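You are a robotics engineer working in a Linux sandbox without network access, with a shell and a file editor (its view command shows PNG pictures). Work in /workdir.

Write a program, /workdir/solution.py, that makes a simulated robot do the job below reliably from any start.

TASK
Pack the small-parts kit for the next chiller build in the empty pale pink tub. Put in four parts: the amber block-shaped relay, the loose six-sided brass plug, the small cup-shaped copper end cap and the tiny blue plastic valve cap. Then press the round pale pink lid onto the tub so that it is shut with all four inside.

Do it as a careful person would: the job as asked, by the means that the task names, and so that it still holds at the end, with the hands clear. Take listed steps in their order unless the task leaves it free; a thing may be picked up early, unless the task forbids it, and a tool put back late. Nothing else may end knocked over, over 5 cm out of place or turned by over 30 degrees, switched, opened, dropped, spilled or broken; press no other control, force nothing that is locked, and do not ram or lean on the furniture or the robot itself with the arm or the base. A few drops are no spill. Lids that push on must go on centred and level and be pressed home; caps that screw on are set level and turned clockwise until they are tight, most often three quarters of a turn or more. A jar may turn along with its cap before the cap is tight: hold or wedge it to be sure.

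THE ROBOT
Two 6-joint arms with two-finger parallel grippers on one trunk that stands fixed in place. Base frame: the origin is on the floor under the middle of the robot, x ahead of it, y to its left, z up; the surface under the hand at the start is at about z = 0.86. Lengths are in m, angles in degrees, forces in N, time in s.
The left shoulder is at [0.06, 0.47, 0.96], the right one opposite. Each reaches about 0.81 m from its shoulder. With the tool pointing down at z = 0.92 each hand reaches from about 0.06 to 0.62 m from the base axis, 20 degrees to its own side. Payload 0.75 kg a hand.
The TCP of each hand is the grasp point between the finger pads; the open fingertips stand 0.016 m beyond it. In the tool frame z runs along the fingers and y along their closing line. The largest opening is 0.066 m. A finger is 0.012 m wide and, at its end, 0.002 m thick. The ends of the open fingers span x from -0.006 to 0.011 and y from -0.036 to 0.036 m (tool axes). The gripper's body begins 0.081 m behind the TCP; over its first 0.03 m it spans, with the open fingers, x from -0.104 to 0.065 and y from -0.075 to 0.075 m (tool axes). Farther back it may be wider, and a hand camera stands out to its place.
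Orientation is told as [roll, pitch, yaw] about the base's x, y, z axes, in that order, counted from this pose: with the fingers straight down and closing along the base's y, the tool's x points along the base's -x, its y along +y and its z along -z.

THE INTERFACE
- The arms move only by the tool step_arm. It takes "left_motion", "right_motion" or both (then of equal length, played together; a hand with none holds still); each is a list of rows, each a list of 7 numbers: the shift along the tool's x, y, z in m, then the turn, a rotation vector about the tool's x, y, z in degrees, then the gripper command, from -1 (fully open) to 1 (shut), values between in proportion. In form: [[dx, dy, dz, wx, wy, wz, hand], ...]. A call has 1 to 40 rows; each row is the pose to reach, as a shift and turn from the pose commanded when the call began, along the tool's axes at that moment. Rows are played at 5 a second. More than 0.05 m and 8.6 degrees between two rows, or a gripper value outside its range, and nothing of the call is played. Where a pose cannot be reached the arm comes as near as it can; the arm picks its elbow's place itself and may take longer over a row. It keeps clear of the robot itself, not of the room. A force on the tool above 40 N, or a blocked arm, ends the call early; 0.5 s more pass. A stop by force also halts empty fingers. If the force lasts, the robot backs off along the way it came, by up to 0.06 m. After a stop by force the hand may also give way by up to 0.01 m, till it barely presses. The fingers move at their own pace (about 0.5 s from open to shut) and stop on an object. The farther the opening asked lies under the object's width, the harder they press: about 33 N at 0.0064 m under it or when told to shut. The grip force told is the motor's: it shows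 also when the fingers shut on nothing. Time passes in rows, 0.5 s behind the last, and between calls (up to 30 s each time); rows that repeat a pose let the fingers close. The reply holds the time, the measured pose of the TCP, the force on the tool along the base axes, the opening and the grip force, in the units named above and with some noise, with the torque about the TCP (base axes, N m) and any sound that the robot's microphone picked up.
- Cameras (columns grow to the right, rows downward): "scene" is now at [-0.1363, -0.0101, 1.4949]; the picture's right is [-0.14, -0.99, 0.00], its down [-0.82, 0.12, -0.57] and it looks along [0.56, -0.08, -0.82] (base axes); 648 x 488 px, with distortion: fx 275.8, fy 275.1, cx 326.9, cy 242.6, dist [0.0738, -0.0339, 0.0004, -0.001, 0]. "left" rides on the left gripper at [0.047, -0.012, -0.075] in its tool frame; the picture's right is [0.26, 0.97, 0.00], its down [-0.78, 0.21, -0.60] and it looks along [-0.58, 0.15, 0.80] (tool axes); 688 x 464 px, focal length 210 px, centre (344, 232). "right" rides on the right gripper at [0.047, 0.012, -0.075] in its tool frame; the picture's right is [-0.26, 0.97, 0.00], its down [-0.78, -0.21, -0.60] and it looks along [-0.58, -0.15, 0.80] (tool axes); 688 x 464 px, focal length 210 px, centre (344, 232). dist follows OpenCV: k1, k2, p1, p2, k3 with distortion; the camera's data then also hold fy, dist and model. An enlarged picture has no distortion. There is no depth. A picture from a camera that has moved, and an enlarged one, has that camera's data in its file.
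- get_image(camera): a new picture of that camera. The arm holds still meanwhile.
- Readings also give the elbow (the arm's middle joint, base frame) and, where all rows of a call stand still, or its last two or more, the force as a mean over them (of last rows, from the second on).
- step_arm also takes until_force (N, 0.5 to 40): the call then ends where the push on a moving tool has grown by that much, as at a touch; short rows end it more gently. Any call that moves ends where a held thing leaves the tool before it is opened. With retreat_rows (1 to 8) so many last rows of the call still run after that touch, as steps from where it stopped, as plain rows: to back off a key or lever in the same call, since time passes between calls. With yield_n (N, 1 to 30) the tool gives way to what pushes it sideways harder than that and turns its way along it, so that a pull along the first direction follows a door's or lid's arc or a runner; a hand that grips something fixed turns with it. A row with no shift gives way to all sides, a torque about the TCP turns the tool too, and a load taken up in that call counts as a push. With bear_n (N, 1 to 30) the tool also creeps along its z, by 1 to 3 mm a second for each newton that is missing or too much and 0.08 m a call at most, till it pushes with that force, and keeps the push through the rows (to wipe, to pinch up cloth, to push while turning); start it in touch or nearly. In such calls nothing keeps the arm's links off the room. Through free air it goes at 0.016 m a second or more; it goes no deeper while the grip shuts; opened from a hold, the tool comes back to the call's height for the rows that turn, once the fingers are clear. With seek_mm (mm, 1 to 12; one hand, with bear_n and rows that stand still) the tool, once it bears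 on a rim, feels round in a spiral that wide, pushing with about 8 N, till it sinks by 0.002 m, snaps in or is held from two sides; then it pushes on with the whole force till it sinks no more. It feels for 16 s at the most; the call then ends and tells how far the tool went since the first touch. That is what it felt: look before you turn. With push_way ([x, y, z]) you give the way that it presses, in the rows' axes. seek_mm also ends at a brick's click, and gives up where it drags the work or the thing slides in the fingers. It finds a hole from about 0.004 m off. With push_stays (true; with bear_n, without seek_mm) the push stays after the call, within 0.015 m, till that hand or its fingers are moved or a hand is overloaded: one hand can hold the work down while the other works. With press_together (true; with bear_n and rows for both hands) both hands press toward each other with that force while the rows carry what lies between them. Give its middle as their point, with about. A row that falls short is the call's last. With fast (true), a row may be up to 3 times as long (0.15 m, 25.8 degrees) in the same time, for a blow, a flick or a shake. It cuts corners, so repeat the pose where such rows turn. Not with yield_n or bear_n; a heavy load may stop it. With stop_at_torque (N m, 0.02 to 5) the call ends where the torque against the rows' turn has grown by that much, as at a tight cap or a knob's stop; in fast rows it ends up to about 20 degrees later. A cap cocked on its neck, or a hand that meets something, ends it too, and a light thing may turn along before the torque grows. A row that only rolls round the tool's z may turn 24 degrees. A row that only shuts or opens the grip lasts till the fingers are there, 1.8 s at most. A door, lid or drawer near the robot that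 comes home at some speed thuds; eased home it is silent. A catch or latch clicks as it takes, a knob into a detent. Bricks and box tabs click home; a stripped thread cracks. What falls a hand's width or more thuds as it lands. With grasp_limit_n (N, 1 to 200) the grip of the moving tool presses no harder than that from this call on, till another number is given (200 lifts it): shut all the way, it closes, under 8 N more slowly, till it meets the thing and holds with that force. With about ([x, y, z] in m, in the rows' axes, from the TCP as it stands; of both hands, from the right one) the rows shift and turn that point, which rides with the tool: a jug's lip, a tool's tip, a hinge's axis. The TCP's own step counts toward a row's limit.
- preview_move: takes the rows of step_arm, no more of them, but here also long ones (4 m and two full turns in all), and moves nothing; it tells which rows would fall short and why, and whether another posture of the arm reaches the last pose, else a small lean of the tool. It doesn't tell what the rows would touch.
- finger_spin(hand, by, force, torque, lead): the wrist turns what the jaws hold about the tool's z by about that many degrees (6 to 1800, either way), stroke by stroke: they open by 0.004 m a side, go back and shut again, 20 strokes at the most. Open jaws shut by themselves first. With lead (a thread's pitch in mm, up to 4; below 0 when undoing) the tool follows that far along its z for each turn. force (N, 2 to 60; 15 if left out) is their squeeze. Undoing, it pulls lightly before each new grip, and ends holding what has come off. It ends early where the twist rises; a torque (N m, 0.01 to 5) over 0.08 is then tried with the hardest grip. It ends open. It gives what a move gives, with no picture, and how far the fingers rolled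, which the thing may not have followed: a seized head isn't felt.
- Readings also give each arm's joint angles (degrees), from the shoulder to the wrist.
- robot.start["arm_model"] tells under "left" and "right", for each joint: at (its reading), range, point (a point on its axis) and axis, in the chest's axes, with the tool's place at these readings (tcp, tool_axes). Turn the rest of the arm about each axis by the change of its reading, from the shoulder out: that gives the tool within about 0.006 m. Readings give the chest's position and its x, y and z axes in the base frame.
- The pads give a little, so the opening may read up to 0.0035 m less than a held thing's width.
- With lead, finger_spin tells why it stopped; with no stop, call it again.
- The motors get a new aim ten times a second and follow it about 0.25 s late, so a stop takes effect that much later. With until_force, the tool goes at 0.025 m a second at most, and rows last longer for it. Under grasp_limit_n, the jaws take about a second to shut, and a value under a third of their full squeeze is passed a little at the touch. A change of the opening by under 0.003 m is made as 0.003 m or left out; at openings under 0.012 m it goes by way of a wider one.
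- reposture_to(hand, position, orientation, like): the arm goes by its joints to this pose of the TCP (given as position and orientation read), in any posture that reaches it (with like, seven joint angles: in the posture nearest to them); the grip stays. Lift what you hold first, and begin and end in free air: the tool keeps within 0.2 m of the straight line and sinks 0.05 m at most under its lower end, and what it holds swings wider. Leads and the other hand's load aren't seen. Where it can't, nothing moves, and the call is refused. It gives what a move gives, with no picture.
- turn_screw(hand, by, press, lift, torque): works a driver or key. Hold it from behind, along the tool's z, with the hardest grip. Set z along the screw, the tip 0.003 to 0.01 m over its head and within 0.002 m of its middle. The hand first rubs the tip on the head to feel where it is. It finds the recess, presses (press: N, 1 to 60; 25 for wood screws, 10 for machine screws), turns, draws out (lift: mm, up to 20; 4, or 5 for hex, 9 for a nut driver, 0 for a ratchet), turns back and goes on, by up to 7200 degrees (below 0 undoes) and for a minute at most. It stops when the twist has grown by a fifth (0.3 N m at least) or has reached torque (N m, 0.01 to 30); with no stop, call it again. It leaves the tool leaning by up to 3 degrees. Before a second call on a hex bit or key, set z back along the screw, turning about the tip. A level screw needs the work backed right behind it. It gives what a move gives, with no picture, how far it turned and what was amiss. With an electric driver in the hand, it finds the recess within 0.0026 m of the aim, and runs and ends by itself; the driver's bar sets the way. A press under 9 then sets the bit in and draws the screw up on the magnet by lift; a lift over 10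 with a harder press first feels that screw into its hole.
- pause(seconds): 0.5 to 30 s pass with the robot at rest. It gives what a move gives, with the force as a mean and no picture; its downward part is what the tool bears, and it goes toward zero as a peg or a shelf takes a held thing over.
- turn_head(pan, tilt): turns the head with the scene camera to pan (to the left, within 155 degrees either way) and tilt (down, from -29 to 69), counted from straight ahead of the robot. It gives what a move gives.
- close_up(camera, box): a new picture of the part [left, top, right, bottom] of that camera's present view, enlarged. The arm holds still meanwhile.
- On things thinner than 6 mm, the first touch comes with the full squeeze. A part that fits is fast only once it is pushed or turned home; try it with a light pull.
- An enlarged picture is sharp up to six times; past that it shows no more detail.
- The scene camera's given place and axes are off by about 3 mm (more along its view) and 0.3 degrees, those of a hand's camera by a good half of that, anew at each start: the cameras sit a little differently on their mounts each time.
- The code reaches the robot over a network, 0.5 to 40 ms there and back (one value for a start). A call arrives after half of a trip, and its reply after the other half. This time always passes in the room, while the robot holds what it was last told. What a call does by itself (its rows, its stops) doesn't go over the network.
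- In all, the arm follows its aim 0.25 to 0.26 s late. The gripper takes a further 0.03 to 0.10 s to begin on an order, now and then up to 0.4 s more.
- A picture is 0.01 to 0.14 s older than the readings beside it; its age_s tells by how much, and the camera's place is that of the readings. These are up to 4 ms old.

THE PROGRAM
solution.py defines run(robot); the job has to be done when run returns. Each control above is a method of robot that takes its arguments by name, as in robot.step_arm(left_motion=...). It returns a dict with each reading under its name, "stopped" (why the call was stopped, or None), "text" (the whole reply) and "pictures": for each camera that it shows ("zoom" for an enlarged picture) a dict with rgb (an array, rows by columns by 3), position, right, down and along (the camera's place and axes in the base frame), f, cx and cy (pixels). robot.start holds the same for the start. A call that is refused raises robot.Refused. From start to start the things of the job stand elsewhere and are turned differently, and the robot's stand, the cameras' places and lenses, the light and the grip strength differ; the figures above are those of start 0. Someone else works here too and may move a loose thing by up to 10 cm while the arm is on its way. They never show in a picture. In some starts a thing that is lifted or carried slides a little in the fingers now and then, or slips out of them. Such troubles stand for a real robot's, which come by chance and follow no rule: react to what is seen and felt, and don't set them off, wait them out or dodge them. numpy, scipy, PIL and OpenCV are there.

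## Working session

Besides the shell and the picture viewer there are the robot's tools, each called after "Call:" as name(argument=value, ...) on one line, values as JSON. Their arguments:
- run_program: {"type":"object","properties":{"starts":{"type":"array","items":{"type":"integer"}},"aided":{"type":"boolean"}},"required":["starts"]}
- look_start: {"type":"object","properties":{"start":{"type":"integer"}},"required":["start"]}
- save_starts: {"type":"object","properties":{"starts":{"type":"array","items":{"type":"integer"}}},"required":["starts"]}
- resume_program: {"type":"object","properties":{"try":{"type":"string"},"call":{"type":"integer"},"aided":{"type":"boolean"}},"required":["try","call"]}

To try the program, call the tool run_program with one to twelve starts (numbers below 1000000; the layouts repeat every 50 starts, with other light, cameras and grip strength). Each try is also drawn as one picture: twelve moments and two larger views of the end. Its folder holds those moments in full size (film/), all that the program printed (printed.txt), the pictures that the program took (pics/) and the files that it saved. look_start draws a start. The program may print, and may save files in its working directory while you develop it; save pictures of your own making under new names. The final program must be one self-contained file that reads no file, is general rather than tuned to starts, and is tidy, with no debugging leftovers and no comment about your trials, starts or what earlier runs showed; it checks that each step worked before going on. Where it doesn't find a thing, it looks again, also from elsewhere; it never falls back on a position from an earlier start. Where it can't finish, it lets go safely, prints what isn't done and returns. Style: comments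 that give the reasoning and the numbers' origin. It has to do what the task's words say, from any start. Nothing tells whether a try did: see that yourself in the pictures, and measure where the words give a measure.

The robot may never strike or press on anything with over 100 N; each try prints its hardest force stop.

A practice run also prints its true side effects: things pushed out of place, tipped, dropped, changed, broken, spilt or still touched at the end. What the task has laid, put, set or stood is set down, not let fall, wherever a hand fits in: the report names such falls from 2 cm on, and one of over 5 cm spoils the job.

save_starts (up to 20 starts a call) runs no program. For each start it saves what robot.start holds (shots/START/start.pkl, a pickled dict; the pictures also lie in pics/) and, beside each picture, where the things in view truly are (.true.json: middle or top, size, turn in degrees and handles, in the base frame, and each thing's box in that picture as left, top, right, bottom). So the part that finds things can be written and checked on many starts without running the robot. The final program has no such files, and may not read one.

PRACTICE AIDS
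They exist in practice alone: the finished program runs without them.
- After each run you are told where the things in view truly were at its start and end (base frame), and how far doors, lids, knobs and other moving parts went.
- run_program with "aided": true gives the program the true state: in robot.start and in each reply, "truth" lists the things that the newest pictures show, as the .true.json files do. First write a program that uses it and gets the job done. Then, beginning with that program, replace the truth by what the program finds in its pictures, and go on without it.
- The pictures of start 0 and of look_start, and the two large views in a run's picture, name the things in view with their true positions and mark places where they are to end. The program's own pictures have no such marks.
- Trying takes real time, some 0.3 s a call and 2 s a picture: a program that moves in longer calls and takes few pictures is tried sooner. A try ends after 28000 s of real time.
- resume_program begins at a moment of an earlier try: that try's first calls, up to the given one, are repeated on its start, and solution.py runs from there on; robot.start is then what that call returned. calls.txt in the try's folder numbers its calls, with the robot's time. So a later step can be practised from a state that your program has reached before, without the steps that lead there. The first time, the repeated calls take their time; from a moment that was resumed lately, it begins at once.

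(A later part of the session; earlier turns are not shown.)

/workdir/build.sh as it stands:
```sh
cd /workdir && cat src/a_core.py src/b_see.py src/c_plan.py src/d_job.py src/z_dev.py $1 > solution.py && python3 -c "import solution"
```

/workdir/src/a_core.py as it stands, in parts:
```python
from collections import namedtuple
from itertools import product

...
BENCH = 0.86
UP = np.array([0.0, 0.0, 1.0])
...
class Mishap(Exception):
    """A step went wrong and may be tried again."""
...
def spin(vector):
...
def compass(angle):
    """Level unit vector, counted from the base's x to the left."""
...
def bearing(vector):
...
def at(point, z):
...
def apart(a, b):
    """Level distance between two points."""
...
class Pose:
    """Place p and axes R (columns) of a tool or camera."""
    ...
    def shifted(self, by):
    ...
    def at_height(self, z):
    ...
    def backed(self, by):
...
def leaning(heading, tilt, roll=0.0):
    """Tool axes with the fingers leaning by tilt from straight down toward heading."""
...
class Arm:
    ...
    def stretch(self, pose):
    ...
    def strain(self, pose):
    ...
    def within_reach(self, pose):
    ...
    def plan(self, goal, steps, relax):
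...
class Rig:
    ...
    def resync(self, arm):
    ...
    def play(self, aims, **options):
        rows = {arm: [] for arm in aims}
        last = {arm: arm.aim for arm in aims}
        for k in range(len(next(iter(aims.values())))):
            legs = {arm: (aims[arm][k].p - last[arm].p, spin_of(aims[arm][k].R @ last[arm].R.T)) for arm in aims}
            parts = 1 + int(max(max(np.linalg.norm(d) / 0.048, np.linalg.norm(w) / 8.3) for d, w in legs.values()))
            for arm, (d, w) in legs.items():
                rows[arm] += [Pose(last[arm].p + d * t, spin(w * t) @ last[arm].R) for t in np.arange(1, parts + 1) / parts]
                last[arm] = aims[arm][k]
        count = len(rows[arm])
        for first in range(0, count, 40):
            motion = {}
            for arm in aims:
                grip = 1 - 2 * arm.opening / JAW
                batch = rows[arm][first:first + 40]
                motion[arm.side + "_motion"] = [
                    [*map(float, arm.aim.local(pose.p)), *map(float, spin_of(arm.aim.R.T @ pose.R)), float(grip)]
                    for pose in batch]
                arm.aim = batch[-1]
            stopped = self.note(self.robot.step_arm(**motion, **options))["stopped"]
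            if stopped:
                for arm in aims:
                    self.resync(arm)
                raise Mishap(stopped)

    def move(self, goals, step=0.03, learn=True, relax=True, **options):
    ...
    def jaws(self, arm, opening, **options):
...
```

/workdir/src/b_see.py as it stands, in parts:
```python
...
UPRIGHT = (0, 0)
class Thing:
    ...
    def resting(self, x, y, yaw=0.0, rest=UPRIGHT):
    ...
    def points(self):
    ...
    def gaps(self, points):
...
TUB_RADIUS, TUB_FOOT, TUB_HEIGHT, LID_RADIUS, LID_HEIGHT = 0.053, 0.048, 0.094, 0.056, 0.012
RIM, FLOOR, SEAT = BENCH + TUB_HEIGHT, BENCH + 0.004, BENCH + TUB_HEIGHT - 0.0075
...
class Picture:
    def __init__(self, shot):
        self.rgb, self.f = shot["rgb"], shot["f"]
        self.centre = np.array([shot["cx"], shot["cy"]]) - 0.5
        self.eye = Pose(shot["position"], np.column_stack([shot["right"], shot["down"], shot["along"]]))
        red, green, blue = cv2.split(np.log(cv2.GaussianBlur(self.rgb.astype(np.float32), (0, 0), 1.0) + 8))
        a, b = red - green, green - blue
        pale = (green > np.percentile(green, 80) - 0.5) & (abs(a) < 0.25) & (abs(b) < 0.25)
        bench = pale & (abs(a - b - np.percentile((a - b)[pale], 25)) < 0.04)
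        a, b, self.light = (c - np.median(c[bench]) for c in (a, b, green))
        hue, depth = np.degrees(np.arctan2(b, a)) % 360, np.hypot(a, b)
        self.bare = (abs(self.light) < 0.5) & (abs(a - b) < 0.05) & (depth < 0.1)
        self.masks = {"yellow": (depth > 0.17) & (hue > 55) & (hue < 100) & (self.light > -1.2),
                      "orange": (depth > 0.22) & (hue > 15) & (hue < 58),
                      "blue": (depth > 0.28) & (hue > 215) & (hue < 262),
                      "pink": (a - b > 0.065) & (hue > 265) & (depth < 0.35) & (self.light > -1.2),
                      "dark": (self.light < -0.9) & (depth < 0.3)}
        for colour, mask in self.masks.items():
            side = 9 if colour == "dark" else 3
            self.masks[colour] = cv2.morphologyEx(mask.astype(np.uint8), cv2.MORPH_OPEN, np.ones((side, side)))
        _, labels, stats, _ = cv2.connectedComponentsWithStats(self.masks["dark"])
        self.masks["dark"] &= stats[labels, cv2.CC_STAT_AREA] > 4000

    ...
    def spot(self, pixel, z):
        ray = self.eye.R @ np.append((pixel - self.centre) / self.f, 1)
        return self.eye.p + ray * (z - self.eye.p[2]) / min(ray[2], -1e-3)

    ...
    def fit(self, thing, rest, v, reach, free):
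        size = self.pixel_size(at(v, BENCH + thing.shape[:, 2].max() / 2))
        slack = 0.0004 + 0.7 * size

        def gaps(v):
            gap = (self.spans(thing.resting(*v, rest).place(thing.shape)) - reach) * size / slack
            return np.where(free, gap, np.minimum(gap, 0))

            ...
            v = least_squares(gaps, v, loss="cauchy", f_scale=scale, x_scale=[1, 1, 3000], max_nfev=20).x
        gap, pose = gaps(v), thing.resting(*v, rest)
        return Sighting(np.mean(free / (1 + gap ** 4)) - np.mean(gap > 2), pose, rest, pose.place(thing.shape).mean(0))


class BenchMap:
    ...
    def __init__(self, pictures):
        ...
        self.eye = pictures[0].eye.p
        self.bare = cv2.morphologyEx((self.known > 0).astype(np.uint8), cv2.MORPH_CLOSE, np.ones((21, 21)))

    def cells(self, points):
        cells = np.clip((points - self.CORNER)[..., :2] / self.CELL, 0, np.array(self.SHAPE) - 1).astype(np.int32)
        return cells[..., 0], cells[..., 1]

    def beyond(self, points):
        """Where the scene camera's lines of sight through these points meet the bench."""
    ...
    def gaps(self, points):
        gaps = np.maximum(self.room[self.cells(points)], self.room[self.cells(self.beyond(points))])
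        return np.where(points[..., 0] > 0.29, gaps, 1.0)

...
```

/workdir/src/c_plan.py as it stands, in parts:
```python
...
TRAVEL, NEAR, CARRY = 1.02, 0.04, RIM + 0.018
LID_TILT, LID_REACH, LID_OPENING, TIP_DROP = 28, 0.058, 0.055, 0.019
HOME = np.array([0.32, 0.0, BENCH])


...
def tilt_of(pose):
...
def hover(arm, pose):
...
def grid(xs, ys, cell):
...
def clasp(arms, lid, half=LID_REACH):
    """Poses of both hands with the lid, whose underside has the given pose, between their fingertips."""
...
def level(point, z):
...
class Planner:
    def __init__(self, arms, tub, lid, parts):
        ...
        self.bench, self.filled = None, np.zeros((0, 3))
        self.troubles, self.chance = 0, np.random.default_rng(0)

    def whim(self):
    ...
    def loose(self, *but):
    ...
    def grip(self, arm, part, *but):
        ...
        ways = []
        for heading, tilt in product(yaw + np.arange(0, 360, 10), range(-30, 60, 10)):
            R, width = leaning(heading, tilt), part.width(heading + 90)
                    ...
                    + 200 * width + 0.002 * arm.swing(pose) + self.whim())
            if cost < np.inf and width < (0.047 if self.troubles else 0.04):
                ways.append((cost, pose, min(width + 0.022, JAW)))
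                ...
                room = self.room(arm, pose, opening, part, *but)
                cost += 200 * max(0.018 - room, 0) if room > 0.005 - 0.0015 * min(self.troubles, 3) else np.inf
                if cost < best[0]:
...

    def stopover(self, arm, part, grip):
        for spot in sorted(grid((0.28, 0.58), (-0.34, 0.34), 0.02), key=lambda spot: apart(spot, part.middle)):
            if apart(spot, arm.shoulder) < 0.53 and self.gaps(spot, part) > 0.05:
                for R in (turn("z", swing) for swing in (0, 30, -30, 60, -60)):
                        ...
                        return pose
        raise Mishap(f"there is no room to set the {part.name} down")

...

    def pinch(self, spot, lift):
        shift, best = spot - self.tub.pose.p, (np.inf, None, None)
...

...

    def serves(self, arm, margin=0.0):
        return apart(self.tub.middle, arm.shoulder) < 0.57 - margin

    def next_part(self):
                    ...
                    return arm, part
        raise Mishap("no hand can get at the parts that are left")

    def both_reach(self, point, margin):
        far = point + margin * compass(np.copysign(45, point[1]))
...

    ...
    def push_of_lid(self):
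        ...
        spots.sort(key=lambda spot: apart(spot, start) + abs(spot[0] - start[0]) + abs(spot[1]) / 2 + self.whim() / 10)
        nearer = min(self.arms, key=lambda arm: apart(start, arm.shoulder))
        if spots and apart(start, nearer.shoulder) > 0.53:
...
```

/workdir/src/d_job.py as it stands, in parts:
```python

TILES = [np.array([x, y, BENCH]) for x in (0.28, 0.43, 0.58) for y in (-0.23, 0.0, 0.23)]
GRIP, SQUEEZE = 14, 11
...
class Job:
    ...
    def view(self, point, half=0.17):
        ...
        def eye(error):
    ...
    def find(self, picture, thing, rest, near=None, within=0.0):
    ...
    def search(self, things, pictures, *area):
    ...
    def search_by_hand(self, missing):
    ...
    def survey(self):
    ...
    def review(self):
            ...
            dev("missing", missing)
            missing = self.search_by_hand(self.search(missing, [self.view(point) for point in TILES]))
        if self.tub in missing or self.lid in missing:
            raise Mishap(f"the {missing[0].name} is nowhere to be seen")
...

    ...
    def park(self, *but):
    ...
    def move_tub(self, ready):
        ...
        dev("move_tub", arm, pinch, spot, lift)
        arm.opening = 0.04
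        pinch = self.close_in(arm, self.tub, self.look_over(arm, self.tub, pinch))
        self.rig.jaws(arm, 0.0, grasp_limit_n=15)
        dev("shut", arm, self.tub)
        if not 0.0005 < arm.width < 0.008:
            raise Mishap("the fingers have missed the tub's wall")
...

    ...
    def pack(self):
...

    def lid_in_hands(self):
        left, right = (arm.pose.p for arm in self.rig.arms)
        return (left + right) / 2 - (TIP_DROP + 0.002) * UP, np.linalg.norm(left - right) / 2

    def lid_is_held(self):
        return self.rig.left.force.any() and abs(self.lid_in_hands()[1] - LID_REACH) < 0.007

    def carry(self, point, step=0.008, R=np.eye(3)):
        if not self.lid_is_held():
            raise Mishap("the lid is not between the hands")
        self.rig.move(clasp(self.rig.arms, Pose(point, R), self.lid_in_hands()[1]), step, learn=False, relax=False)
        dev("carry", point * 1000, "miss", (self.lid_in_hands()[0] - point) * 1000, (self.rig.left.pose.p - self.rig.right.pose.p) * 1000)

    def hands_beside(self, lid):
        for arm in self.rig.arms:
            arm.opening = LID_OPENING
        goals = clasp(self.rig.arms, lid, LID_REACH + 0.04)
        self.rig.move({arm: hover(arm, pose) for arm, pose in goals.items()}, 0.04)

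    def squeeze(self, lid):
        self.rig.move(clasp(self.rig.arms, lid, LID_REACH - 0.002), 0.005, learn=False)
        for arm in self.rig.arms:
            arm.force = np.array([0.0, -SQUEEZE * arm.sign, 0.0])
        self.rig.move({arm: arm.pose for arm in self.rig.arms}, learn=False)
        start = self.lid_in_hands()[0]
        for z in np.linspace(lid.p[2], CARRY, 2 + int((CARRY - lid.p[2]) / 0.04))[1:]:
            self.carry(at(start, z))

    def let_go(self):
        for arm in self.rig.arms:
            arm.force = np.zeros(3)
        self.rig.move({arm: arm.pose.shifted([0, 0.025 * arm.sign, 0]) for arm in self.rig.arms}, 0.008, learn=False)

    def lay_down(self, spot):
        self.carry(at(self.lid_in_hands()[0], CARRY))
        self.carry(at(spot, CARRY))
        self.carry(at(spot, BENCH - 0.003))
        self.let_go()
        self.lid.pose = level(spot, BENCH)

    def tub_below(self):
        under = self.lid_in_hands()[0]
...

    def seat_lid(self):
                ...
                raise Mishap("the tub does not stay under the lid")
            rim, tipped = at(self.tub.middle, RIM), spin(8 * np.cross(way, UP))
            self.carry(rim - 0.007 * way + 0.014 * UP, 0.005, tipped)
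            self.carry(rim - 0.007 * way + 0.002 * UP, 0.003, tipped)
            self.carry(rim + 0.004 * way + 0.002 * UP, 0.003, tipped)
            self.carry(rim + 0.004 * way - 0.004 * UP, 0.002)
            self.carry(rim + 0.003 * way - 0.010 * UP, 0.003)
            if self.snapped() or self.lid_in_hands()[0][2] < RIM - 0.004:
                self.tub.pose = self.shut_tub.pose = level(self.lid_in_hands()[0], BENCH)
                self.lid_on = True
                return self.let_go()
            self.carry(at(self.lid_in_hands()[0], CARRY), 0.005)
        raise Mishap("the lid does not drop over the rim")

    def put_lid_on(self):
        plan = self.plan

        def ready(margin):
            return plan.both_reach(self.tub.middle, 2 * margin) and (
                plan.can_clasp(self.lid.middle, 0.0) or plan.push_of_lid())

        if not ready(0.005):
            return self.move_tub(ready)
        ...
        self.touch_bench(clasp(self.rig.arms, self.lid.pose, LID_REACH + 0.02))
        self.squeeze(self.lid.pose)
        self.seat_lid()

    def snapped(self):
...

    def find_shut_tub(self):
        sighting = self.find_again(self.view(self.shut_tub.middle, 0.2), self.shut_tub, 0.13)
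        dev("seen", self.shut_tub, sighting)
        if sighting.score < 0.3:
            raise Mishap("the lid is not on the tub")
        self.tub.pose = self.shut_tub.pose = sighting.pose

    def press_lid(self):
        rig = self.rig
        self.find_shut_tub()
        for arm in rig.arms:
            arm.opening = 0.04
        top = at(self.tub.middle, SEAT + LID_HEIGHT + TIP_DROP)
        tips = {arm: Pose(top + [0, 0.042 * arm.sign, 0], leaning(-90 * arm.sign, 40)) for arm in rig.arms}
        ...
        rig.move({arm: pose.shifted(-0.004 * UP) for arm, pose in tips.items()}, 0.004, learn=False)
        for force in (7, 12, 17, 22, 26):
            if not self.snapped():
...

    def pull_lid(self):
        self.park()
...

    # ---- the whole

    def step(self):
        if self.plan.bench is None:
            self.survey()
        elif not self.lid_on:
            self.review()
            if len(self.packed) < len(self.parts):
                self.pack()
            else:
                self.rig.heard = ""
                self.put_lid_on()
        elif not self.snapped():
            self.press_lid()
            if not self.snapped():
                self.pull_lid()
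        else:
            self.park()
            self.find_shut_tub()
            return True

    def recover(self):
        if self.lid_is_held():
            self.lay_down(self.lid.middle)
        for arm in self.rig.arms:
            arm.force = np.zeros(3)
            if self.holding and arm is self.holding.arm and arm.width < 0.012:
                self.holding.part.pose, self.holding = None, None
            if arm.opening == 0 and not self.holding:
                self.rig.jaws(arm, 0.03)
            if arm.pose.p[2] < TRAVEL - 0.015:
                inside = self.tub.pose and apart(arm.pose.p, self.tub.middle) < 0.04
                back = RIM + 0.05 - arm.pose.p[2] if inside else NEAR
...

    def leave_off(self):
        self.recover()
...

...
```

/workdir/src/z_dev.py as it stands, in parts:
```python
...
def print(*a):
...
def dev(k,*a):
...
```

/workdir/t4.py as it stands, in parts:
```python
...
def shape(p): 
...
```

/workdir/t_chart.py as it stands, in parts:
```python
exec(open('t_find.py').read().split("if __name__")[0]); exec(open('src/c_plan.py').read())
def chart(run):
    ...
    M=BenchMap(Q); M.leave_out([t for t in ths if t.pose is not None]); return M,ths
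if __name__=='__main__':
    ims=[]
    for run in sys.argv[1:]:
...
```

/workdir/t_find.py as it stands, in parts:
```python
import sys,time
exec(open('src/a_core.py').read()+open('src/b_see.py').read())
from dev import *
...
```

View /workdir/v/a.png

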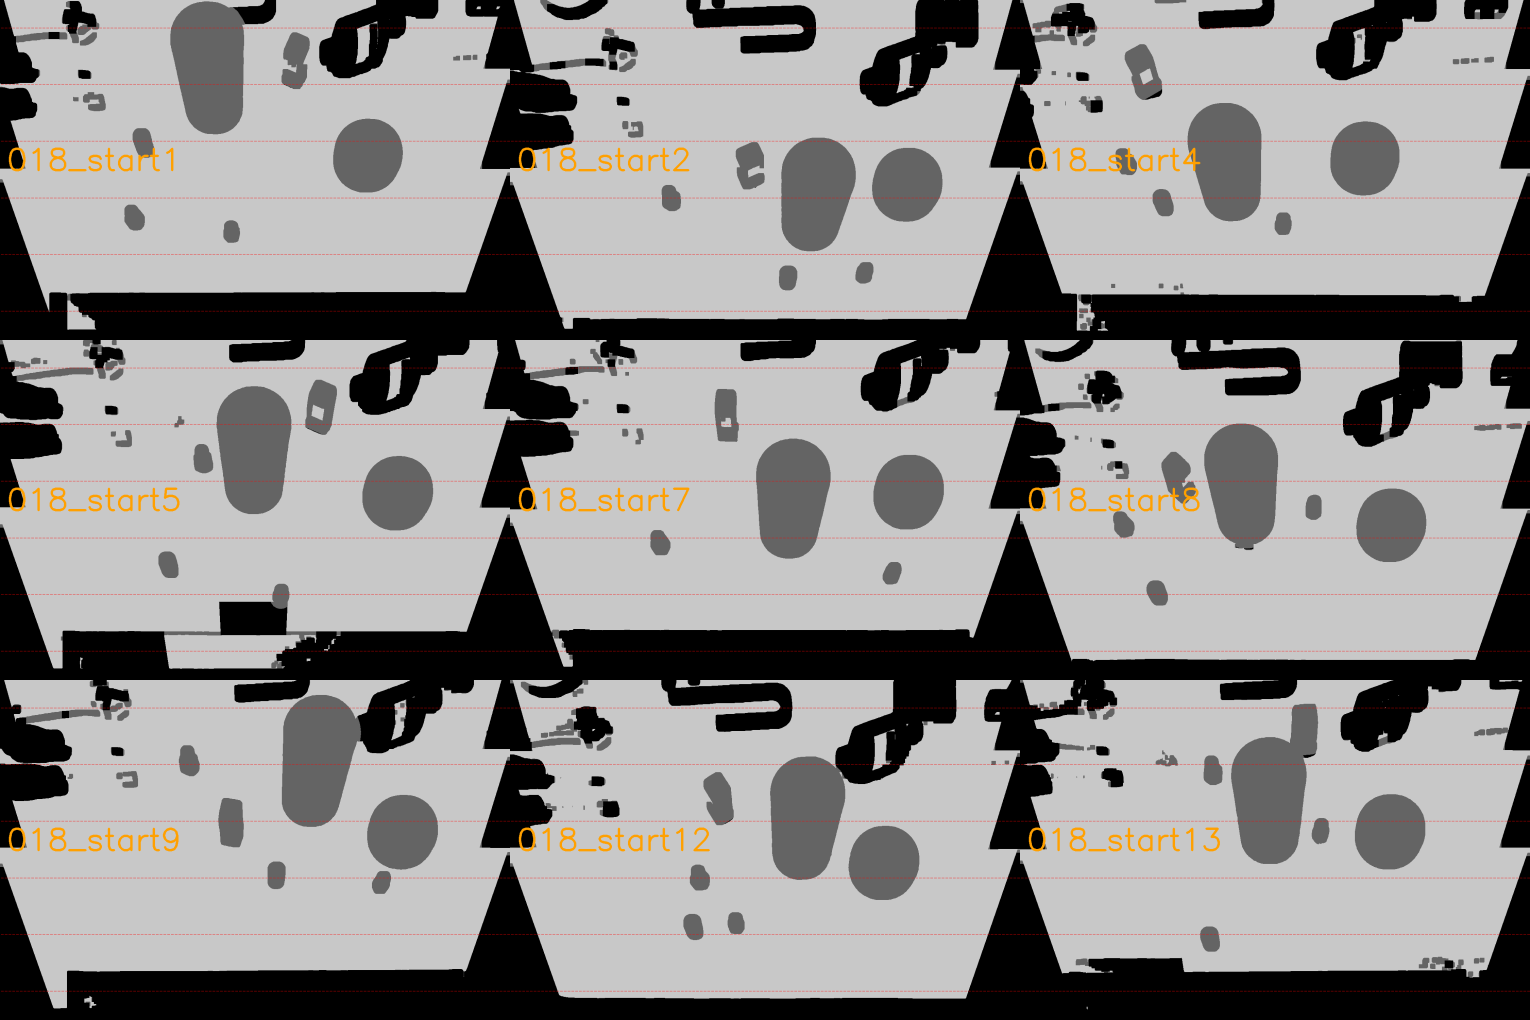

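```bash
cd /workdir; python3 - <<'E'
def rep(a,b):
    global s
    assert s.count(a)==1,(s.count(a),a)
    s=s.replace(a,b)
def cut(a,b,new):
    global s
    i=s.index(a); j=s.index(b,i) if b else len(s); s=s[:i]+new+s[j:]
p='src/a_core.py'; s=open(p).read()
rep('''                for arm in aims:
                    self.resync(arm)
                raise''','''                for arm in aims:
                    arm.aim = arm.read
                raise''')
open(p,'w').write(s)

p='src/b_see.py'; s=open(p).read()
rep('''        pale = (green > np.percentile(green, 80) - 0.5) & (abs(a) < 0.25) & (abs(b) < 0.25)
''','''        x, y, _ = self.spot(np.indices(a.shape[::-1]).T, BENCH).T
        middle = ((abs(x - 0.5) < 0.24) & (abs(y) < 0.5)).T
        pale = (middle if middle.mean() > 0.05 else True) & (abs(a) < 0.25) & (abs(b) < 0.25)
        pale &= green > np.percentile(green[pale], 80) - 0.5
''')
rep('''        ray = self.eye.R @ np.append((pixel - self.centre) / self.f, 1)
        return self.eye.p + ray * (z - self.eye.p[2]) / min(ray[2], -1e-3)''','''        ray = (pixel - self.centre) / self.f @ self.eye.R.T[:2] + self.eye.R[:, 2]
        return self.eye.p + ray * (z - self.eye.p[2]) / np.minimum(ray[..., 2:], -1e-3)''')
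rep('''        gap, pose = gaps(v), thing.resting(*v, rest)
''','''        gap, pose = gaps(v) / (1.7 if thing.colour == "pink" else 1), thing.resting(*v, rest)
''')
rep('''np.ones((21, 21)))

    def cells''','''np.ones((21, 21)))
        front = np.flatnonzero(self.bare[:300, 250:-250].mean(1) < 0.5).max(initial=0)
        self.edge = self.CORNER[0] + self.CELL * front + 0.014
        self.bare[:front + 50] = 1

    def cells''')
rep('''        gaps = np.maximum(self.room[self.cells(points)], self.room[self.cells(self.beyond(points))])
        return np.where(points[..., 0] > 0.29, gaps, 1.0)''','''        return np.maximum(self.room[self.cells(points)], self.room[self.cells(self.beyond(points))])''')
open(p,'w').write(s)

p='src/c_plan.py'; s=open(p).read()
rep('''HOME = np.array([0.32, 0.0, BENCH])
''','')
rep('''        self.troubles, self.chance = 0, np.random.default_rng(0)
''','''        self.troubles, self.ease, self.chance = 0, 0, np.random.default_rng(0)

    def impasse(self, why):
        self.ease = min(self.ease + 1, 3)
        return Mishap(why)
''')
rep('range(-30, 60, 10)):','[*range(-30, 60, 10), 55]):')
rep('(0.047 if self.troubles else 0.04)','(0.047 if self.ease else 0.04)')
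rep('0.0015 * min(self.troubles, 3)','0.0015 * self.ease')
rep('''        for spot in sorted(grid((0.28, 0.58), (-0.34, 0.34), 0.02), key=lambda spot: apart(spot, part.middle)):
            if apart(spot, arm.shoulder) < 0.53 and self.gaps(spot, part) > 0.05:''','''        spots = grid((self.bench.edge + 0.05, 0.58), (-0.34, 0.34), 0.02)
        for spot in sorted(spots, key=lambda spot: apart(spot, part.middle)):
            if apart(spot, arm.shoulder) < 0.53 and self.gaps(spot, part) > 0.05:''')
rep('raise Mishap(f"there is no room to set','raise self.impasse(f"there is no room to set')
rep('raise Mishap("no hand can','raise self.impasse("no hand can')
cut('    def pinch(self','    def serves(','''    def pinches(self):
        ways = []
        for arm, swing, tilt, side in product(self.arms, range(-60, 61, 15), range(0, 70, 10), (90, -90)):
            heading = arm.heading(self.tub.middle) + swing
            height = RIM - 0.004 + 0.00035 * max(tilt - 40, 0)
            pose = Pose(at(self.tub.middle + 0.05 * compass(heading + side), height), leaning(heading, tilt))
            cost = 2 * arm.strain(pose) + 0.02 * abs(tilt - 10) + 0.005 * abs(swing) + self.whim()
            if cost < np.inf and self.room(arm, pose, PINCH_OPENING, self.tub) > 0.002:
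                ways.append((cost, arm, pose))
        return sorted(ways, key=lambda way: way[0])

    def shift_of_tub(self, ready):
        stands, now, pinches = [], self.tub.pose, self.pinches()
        front = self.bench.edge + TUB_FOOT + 0.008
        home = [max(front, 0.28), 0.0]
        for spot in grid((front, 0.5), (-0.2, 0.2), 0.01):
            room = self.gaps(spot, self.tub) - TUB_RADIUS
            if room > 0.02:
                path = np.linspace(now.p, spot, 15)
                tops = [thing.top for thing in self.loose(self.tub) if thing.gaps(path).min() < TUB_RADIUS + 0.008]
                lift = max(tops + [BENCH]) - BENCH + 0.012
                stands.append((apart(spot, home) + 3 * max(0.06 - room, 0) + 3 * lift, spot, lift))
        for _, spot, lift in sorted(stands, key=lambda stand: stand[0]):
            ways = ((arm, pose, spot, lift) for _, arm, pose in pinches
                    if all(arm.strain(pose.shifted(by)) < limit for by, limit in (
                        (spot - now.p, 0.3), (spot - now.p + lift * UP, 0.3), (lift * UP, np.inf))))
            self.tub.pose = level(spot, BENCH)
            way = pinches and ready(0.02) and next(ways, None)
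            self.tub.pose = now
            if way:
                return way
        raise self.impasse("the tub cannot be brought within reach")

''')
rep('LID_TILT, LID_REACH, LID_OPENING, TIP_DROP = 28, 0.058, 0.055, 0.019','LID_TILT, LID_REACH, LID_OPENING, TIP_DROP = 28, 0.058, 0.055, 0.019\nPINCH_OPENING = 0.046')
cut('    def both_reach(','        nearer = min(','''    def span(self, point):
        hands = clasp(self.arms, level(point, CARRY)).items()
        return max(arm.stretch(pose) if arm.strain(pose) < np.inf else np.inf for arm, pose in hands)

    def both_reach(self, point, margin):
        return self.span(point) + margin < 0.555 + 0.01 * self.ease

    def can_clasp(self, spot, margin):
        hands = clasp(self.arms, level(spot, BENCH + 0.002), LID_REACH + 0.02).items()
        return (self.gaps(spot, self.lid) > LID_RADIUS + 0.005 + margin and self.both_reach(spot, margin)
                and all(self.room(arm, pose, LID_OPENING, self.lid) > 0.004 + margin / 2 for arm, pose in hands))

    def places_for_lid(self, margin):
        spots = grid((self.bench.edge + LID_RADIUS, 0.48), (-0.04, 0.04), 0.01)
        return sorted((spot for spot in spots if self.can_clasp(spot, margin)),
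                      key=lambda spot: max(self.span(spot), 0.52) + 0.05 * apart(spot, self.lid.middle) + self.whim() / 100)

    def push_of_lid(self):
        start, spots = self.lid.pose.p, self.places_for_lid(0.012)[:15]
''')
open(p,'w').write(s)

p='src/d_job.py'; s=open(p).read()
rep('for y in (-0.23, 0.0, 0.23)]','for y in (-0.33, -0.11, 0.11, 0.33)]')
rep('arm.opening = 0.04\n        pinch','arm.opening = PINCH_OPENING\n        pinch')
rep('0.0005 < arm.width < 0.008','0.0005 < arm.width < 0.01')
rep('''            missing = self.search_by_hand(self.search(missing, [self.view(point) for point in TILES]))
''','''            missing = self.search(missing, [self.view(point) for point in TILES])
            if self.lid in missing and self.tub.pose and self.find_shut_tub():
                return
            missing = self.search_by_hand(missing)
''')
cut('    def lid_in_hands(','    def tub_below(','''    def lid_in_hands(self):
        left, right = (arm.pose.p for arm in self.rig.arms)
        return (left + right) / 2 - (TIP_DROP + 0.002) * UP, np.linalg.norm(left - right) / 2

    def lid_is_held(self):
        return self.rig.left.force[1] < 0 and abs(self.lid_in_hands()[1] - LID_REACH) < 0.007

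    def carry(self, point, step=0.008, R=np.eye(3), free=True):
        for _ in range(3):
            if self.lid_is_held():
                with suppress(Mishap):
                    self.rig.move(clasp(self.rig.arms, Pose(point, R), self.lid_in_hands()[1]), step, free, False)
                    dev("carry", point * 1000, "miss", (self.lid_in_hands()[0] - point) * 1000, (self.rig.left.pose.p - self.rig.right.pose.p) * 1000)
                    if self.lid_is_held():
                        return
        raise Mishap("the lid is not between the hands")

    def hands_beside(self, lid):
        for arm in self.rig.arms:
            arm.opening = LID_OPENING
        goals = clasp(self.rig.arms, lid, LID_REACH + 0.04)
        self.rig.move({arm: hover(arm, pose) for arm, pose in goals.items()}, 0.04)

    def pick_up_lid(self, lid):
        arms, z = self.rig.arms, lid.p[2] + TIP_DROP
        self.rig.move(clasp(arms, lid.shifted(-0.005 * UP), LID_REACH - 0.002), 0.005, learn=False)
        for arm in arms:
            arm.force = np.array([0.0, -SQUEEZE * arm.sign, 0.0])
        self.rig.move({arm: arm.pose.at_height(z - 0.004) for arm in arms}, learn=False)
        dev("tips", [round(1000 * (arm.pose.p[2] - z), 1) for arm in arms])
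        if max(arm.pose.p[2] for arm in arms) > z + 0.004:
            self.let_go()
            raise Mishap("the fingertips have ridden up the lid's side")
        for arm in arms:
            arm.error[2] -= 1000 * (arm.pose.p[2] - z - 0.002)
        start = self.lid_in_hands()[0]
        for height in np.linspace(lid.p[2], CARRY, 2 + int((CARRY - lid.p[2]) / 0.03))[1:]:
            self.carry(at(start, height))

    def let_go(self):
        for arm in self.rig.arms:
            arm.force, arm.opening = np.zeros(3), LID_OPENING + 0.004
        self.rig.move({arm: arm.pose.shifted([0, 0.02 * arm.sign, 0]) for arm in self.rig.arms}, 0.008, learn=False)

    def lay_down(self):
        spot = (self.plan.places_for_lid(0.012) + [self.lid.middle])[0]
        self.carry(at(self.lid_in_hands()[0], CARRY))
        self.carry(at(spot, CARRY))
        self.carry(at(spot, BENCH - 0.003), free=False)
        self.let_go()
        self.lid.pose = level(spot, BENCH)

''')
cut('            rim, tipped = at(','    def put_lid_on(','''            rim, tipped = at(self.tub.middle, RIM), spin(8 * np.cross(way, UP))
            self.carry(rim - 0.007 * way + 0.014 * UP, 0.005, tipped)
            self.carry(rim - 0.007 * way + 0.008 * UP, 0.003, tipped)
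            for along, up, R in ((-0.007, 0.002, tipped), (0.008, 0.002, tipped),
                                 (0.008, -0.004, np.eye(3)), (0.007, -0.010, np.eye(3))):
                self.carry(rim + along * way + up * UP, 0.003, R, free=False)
            if self.snapped() or self.lid_in_hands()[0][2] < RIM - 0.003:
                self.tub.pose, self.lid_on = level(self.lid_in_hands()[0], BENCH), True
                return self.jog_lid()
            self.carry(at(self.lid_in_hands()[0], CARRY), 0.005)
        raise Mishap("the lid does not drop over the rim")

    def jog_lid(self):
        held = {arm: arm.pose for arm in self.rig.arms}
        self.let_go()
        for arm, push in zip(self.rig.arms, (0.004, 0.002)):
            for out in (-push, 0.02):
                self.rig.move({arm: held[arm].shifted([0, out * arm.sign, -0.001])}, 0.006, learn=False)
            dev("jog", arm.side)

''')
rep('''plan.both_reach(self.tub.middle, 2 * margin)''','''plan.both_reach(self.tub.middle, margin)''')
rep('''        self.squeeze(self.lid.pose)
''','''        self.pick_up_lid(self.lid.pose)
''')
cut('    def find_shut_tub(','        for arm in rig.arms:\n            arm.opening = 0.04','''    def find_shut_tub(self):
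        picture = self.view(self.tub.middle, 0.2)
        shut, bare = (picture.find(thing, UPRIGHT, self.tub.middle, 0.13) for thing in (self.shut_tub, self.tub))
        dev("seen", self.shut_tub, shut)
        dev("bare", round(bare.score, 2))
        self.lid_on = shut.score > max(bare.score, 0.3) or self.snapped()
        if self.lid_on and shut.pose:
            self.tub.pose = shut.pose
        return self.lid_on

    def press_lid(self):
        rig = self.rig
''')
rep('''        self.find_shut_tub()
        if apart(top, self.tub.middle) > 0.006:
            raise Mishap("the tub has been moved")''','''        if not self.find_shut_tub() or apart(top, self.tub.middle) > 0.006:
            raise Mishap("the lid is not under the fingers")''')
rep('(7, 12, 17, 22, 26)','(7, 12, 17, 22, 26, 29)')
cut('    def pull_lid(','    # ---- the whole','''    def try_lid(self):
        lid = level(self.tub.middle, SEAT)
        self.hands_beside(lid)
        self.rig.move(clasp(self.rig.arms, lid.shifted(-0.003 * UP), LID_REACH + 0.02), 0.015)
        self.pick_up_lid(lid)
        self.lid_fast = apart(self.tub_below().p, self.tub.middle) > 0.01
        if self.lid_fast:
            self.carry(lid.p - 0.003 * UP, 0.004, free=False)
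            self.let_go()
        else:
            self.lid_on = False
            self.seat_lid()

    def shut(self):
        if self.snapped():
            self.park()
        if not self.find_shut_tub():
            raise Mishap("the lid is not on the tub")
        if self.snapped():
            return True
        self.press_lid()
        if not self.snapped() and self.find_shut_tub():
            self.try_lid()

''')
cut('    def step(self','    def leave_off(','''    def step(self):
        if self.plan.bench is None:
            return self.survey()
        if not self.lid_on:
            self.review()
        if self.lid_on:
            return self.shut()
        if len(self.packed) < len(self.parts):
            return self.pack()
        self.rig.heard = ""
        return self.put_lid_on()

    def recover(self):
        if self.lid_is_held():
            self.lay_down()
        for arm in self.rig.arms:
            arm.force = np.zeros(3)
            if self.holding and arm is self.holding.arm and arm.width < 0.012:
                self.holding.part.pose, self.holding = None, None
            if arm.opening == 0 and not self.holding:
                self.rig.jaws(arm, 0.03)
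            if arm.pose.p[2] < TRAVEL - 0.015:
                inside = self.tub.pose and apart(arm.pose.p, self.tub.middle) < 0.04
                back = RIM + 0.05 - arm.pose.p[2] if inside else NEAR
                self.rig.move({arm: arm.within_reach(arm.pose.backed(back))}, 0.015, learn=False)
        self.park()
        for arm in self.rig.arms:
            self.rig.resync(arm)

''')
open(p,'w').write(s)
p='src/a_core.py'; s=open(p).read()
rep('from itertools','from contextlib import suppress\nfrom itertools')
open(p,'w').write(s)
E
sh build.sh
sed -i "s/\[1:10\]/[1:10 if run<'019' else 13]/" t_find.py
cat > t_plan.py <<'E'
exec(open('t_chart.py').read().split("if __name__=='__main__':\n    ims")[0])
np.set_printoptions(precision=0,suppress=True,linewidth=200)
def tl(p): 
    h=bearing(p.R[:,1])-90; return '%s %.0f/%.0f'%(p.p[:2]*1000,(h+180)%360-180,tilt_of(p))
def setup(run):
    M,ths=chart(run); arms=Arm('left'),Arm('right')
    for a in arms: a.read=Pose([.3,.5*a.sign,1.08],leaning(-30*a.sign,0))
    P=Planner(arms,ths[0],ths[1],ths[2:]); P.bench=M; return P
def lidplan(P):
    o=[]
    for n in range(7):
      try:
        ready=lambda m: P.both_reach(P.tub.middle,m) and (P.can_clasp(P.lid.middle,0) or P.push_of_lid())
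        if not ready(.005):
            a,pose,spot,lift=P.shift_of_tub(ready); P.tub.pose=level(spot+np.random.uniform(-.004,.004,3),BENCH); o.append('tub %s %s->%s l%.0f'%(a.side[0],tl(pose).split()[-1],spot[:2]*1000,lift*1000))
        elif not P.can_clasp(P.lid.middle,0):
            a,first,way=P.push_of_lid(); P.lid.pose=level(P.lid.pose.p+way-.02*compass(bearing(way))+np.random.uniform(-.005,.005,3),BENCH); o.append('push %s %s->%s'%(a.side[0],tl(first).split()[-1],P.lid.middle[:2]*1000))
        else: return o+['clasp %.3f %.3f'%(P.span(P.lid.middle),P.span(P.tub.middle))]
      except Mishap as m: o.append('MISHAP')
    return o+['FAIL']
if __name__=='__main__':
  for run in sys.argv[1:]:
    P=setup(run); lid0=P.lid.pose; print(run,'edge %.3f'%P.bench.edge,lid0.p*1000)
    for p in P.parts: p.pose=None
    for t,dl in(((.39,.04),0),((.31,0),0),((.636,.028),0),((.33,.05),(.07,-.07)),((.35,-.05),(-.1,0))):
        t0=time.time(); P.ease=0; P.tub.pose=level(t,BENCH); P.lid.pose=lid0.shifted(at(np.ones(2)*dl,0)); print('  ',t,dl,*lidplan(P),'%.0fs'%(time.time()-t0),sep=' | ')
E
python3 t_plan.py 018_start5 018_start1 018_start12 018_start2
```

```text
018_start5 edge 0.249 [ 473. -249.  860.]
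   | (0.39, 0.04) | 0 | tub l -52/10->[305.   0.] l12 | push r -81/10->[433. -14.] | clasp 0.542 0.455 | 1s
   | (0.31, 0) | 0 | tub l -62/10->[305.   0.] l12 | push r -81/10->[436. -13.] | clasp 0.543 0.453 | 1s
   | (0.636, 0.028) | 0 | tub l -38/60->[305.   0.] l12 | push r -81/10->[434.  -9.] | clasp 0.539 0.455 | 0s
   | (0.33, 0.05) | (0.07, -0.07) | MISHAP | MISHAP | MISHAP | MISHAP | MISHAP | MISHAP | MISHAP | FAIL | 246s
   | (0.35, -0.05) | (-0.1, 0) | tub r 55/10->[305.   0.] l12 | push r 76/10->[437.  -3.] | clasp 0.538 0.453 | 0s
018_start1 edge 0.247 [ 469. -197.  860.]
   | (0.39, 0.04) | 0 | tub l -52/10->[303.   0.] l12 | push r 100/28->[429.   1.] | clasp 0.531 0.453 | 0s
   | (0.31, 0) | 0 | push r 97/28->[447.  -4.] | clasp 0.546 0.456 | 0s
   | (0.636, 0.028) | 0 | tub l -38/60->[303.   0.] l12 | push r 100/28->[431.   3.] | clasp 0.534 0.455 | 0s
   | (0.33, 0.05) | (0.07, -0.07) | tub l -57/10->[303.   0.] l12 | push r 112/10->[438.   4.] | clasp 0.539 0.453 | 1s
   | (0.35, -0.05) | (-0.1, 0) | tub r 55/10->[303.   0.] l12 | push r 72/28->[438.  -1.] | clasp 0.537 0.455 | 0s
018_start12 edge 0.202 [ 421. -208.  860.]
   | (0.39, 0.04) | 0 | push r 131/28->[257. -22.] | clasp 0.445 0.530 | 0s
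   | (0.31, 0) | 0 | push r 85/28->[441.   4.] | clasp 0.542 0.456 | 0s
   | (0.636, 0.028) | 0 | tub l -38/60->[278.   0.] l12 | push r 88/28->[429.  -5.] | clasp 0.533 0.442 | 1s
   | (0.33, 0.05) | (0.07, -0.07) | tub l -57/10->[278.   0.] l12 | push r -73/10->[408.  -5.] | clasp 0.519 0.440 | 1s
   | (0.35, -0.05) | (-0.1, 0) | tub r 55/10->[278.   0.] l12 | push r 65/10->[412. -21.] | clasp 0.532 0.440 | 1s
018_start2 edge 0.201 [ 418. -248.  860.]
   | (0.39, 0.04) | 0 | push r 126/10->[261. -34.] | clasp 0.457 0.530 | 0s
   | (0.31, 0) | 0 | MISHAP | MISHAP | tub l -62/10->[377.  80.] l12 | push r 120/10->[255.  32.] | clasp 0.452 0.553 | 32s
   | (0.636, 0.028) | 0 | MISHAP | MISHAP | tub l -23/60->[377.  80.] l12 | push r 120/10->[253.  27.] | clasp 0.448 0.551 | 32s
   | (0.33, 0.05) | (0.07, -0.07) | MISHAP | MISHAP | MISHAP | MISHAP | MISHAP | MISHAP | MISHAP | FAIL | 111s
   | (0.35, -0.05) | (-0.1, 0) | MISHAP | MISHAP | tub l -61/20->[377.  80.] l12 | push r -78/10->[259.  30.] | clasp 0.452 0.554 | 29s
```

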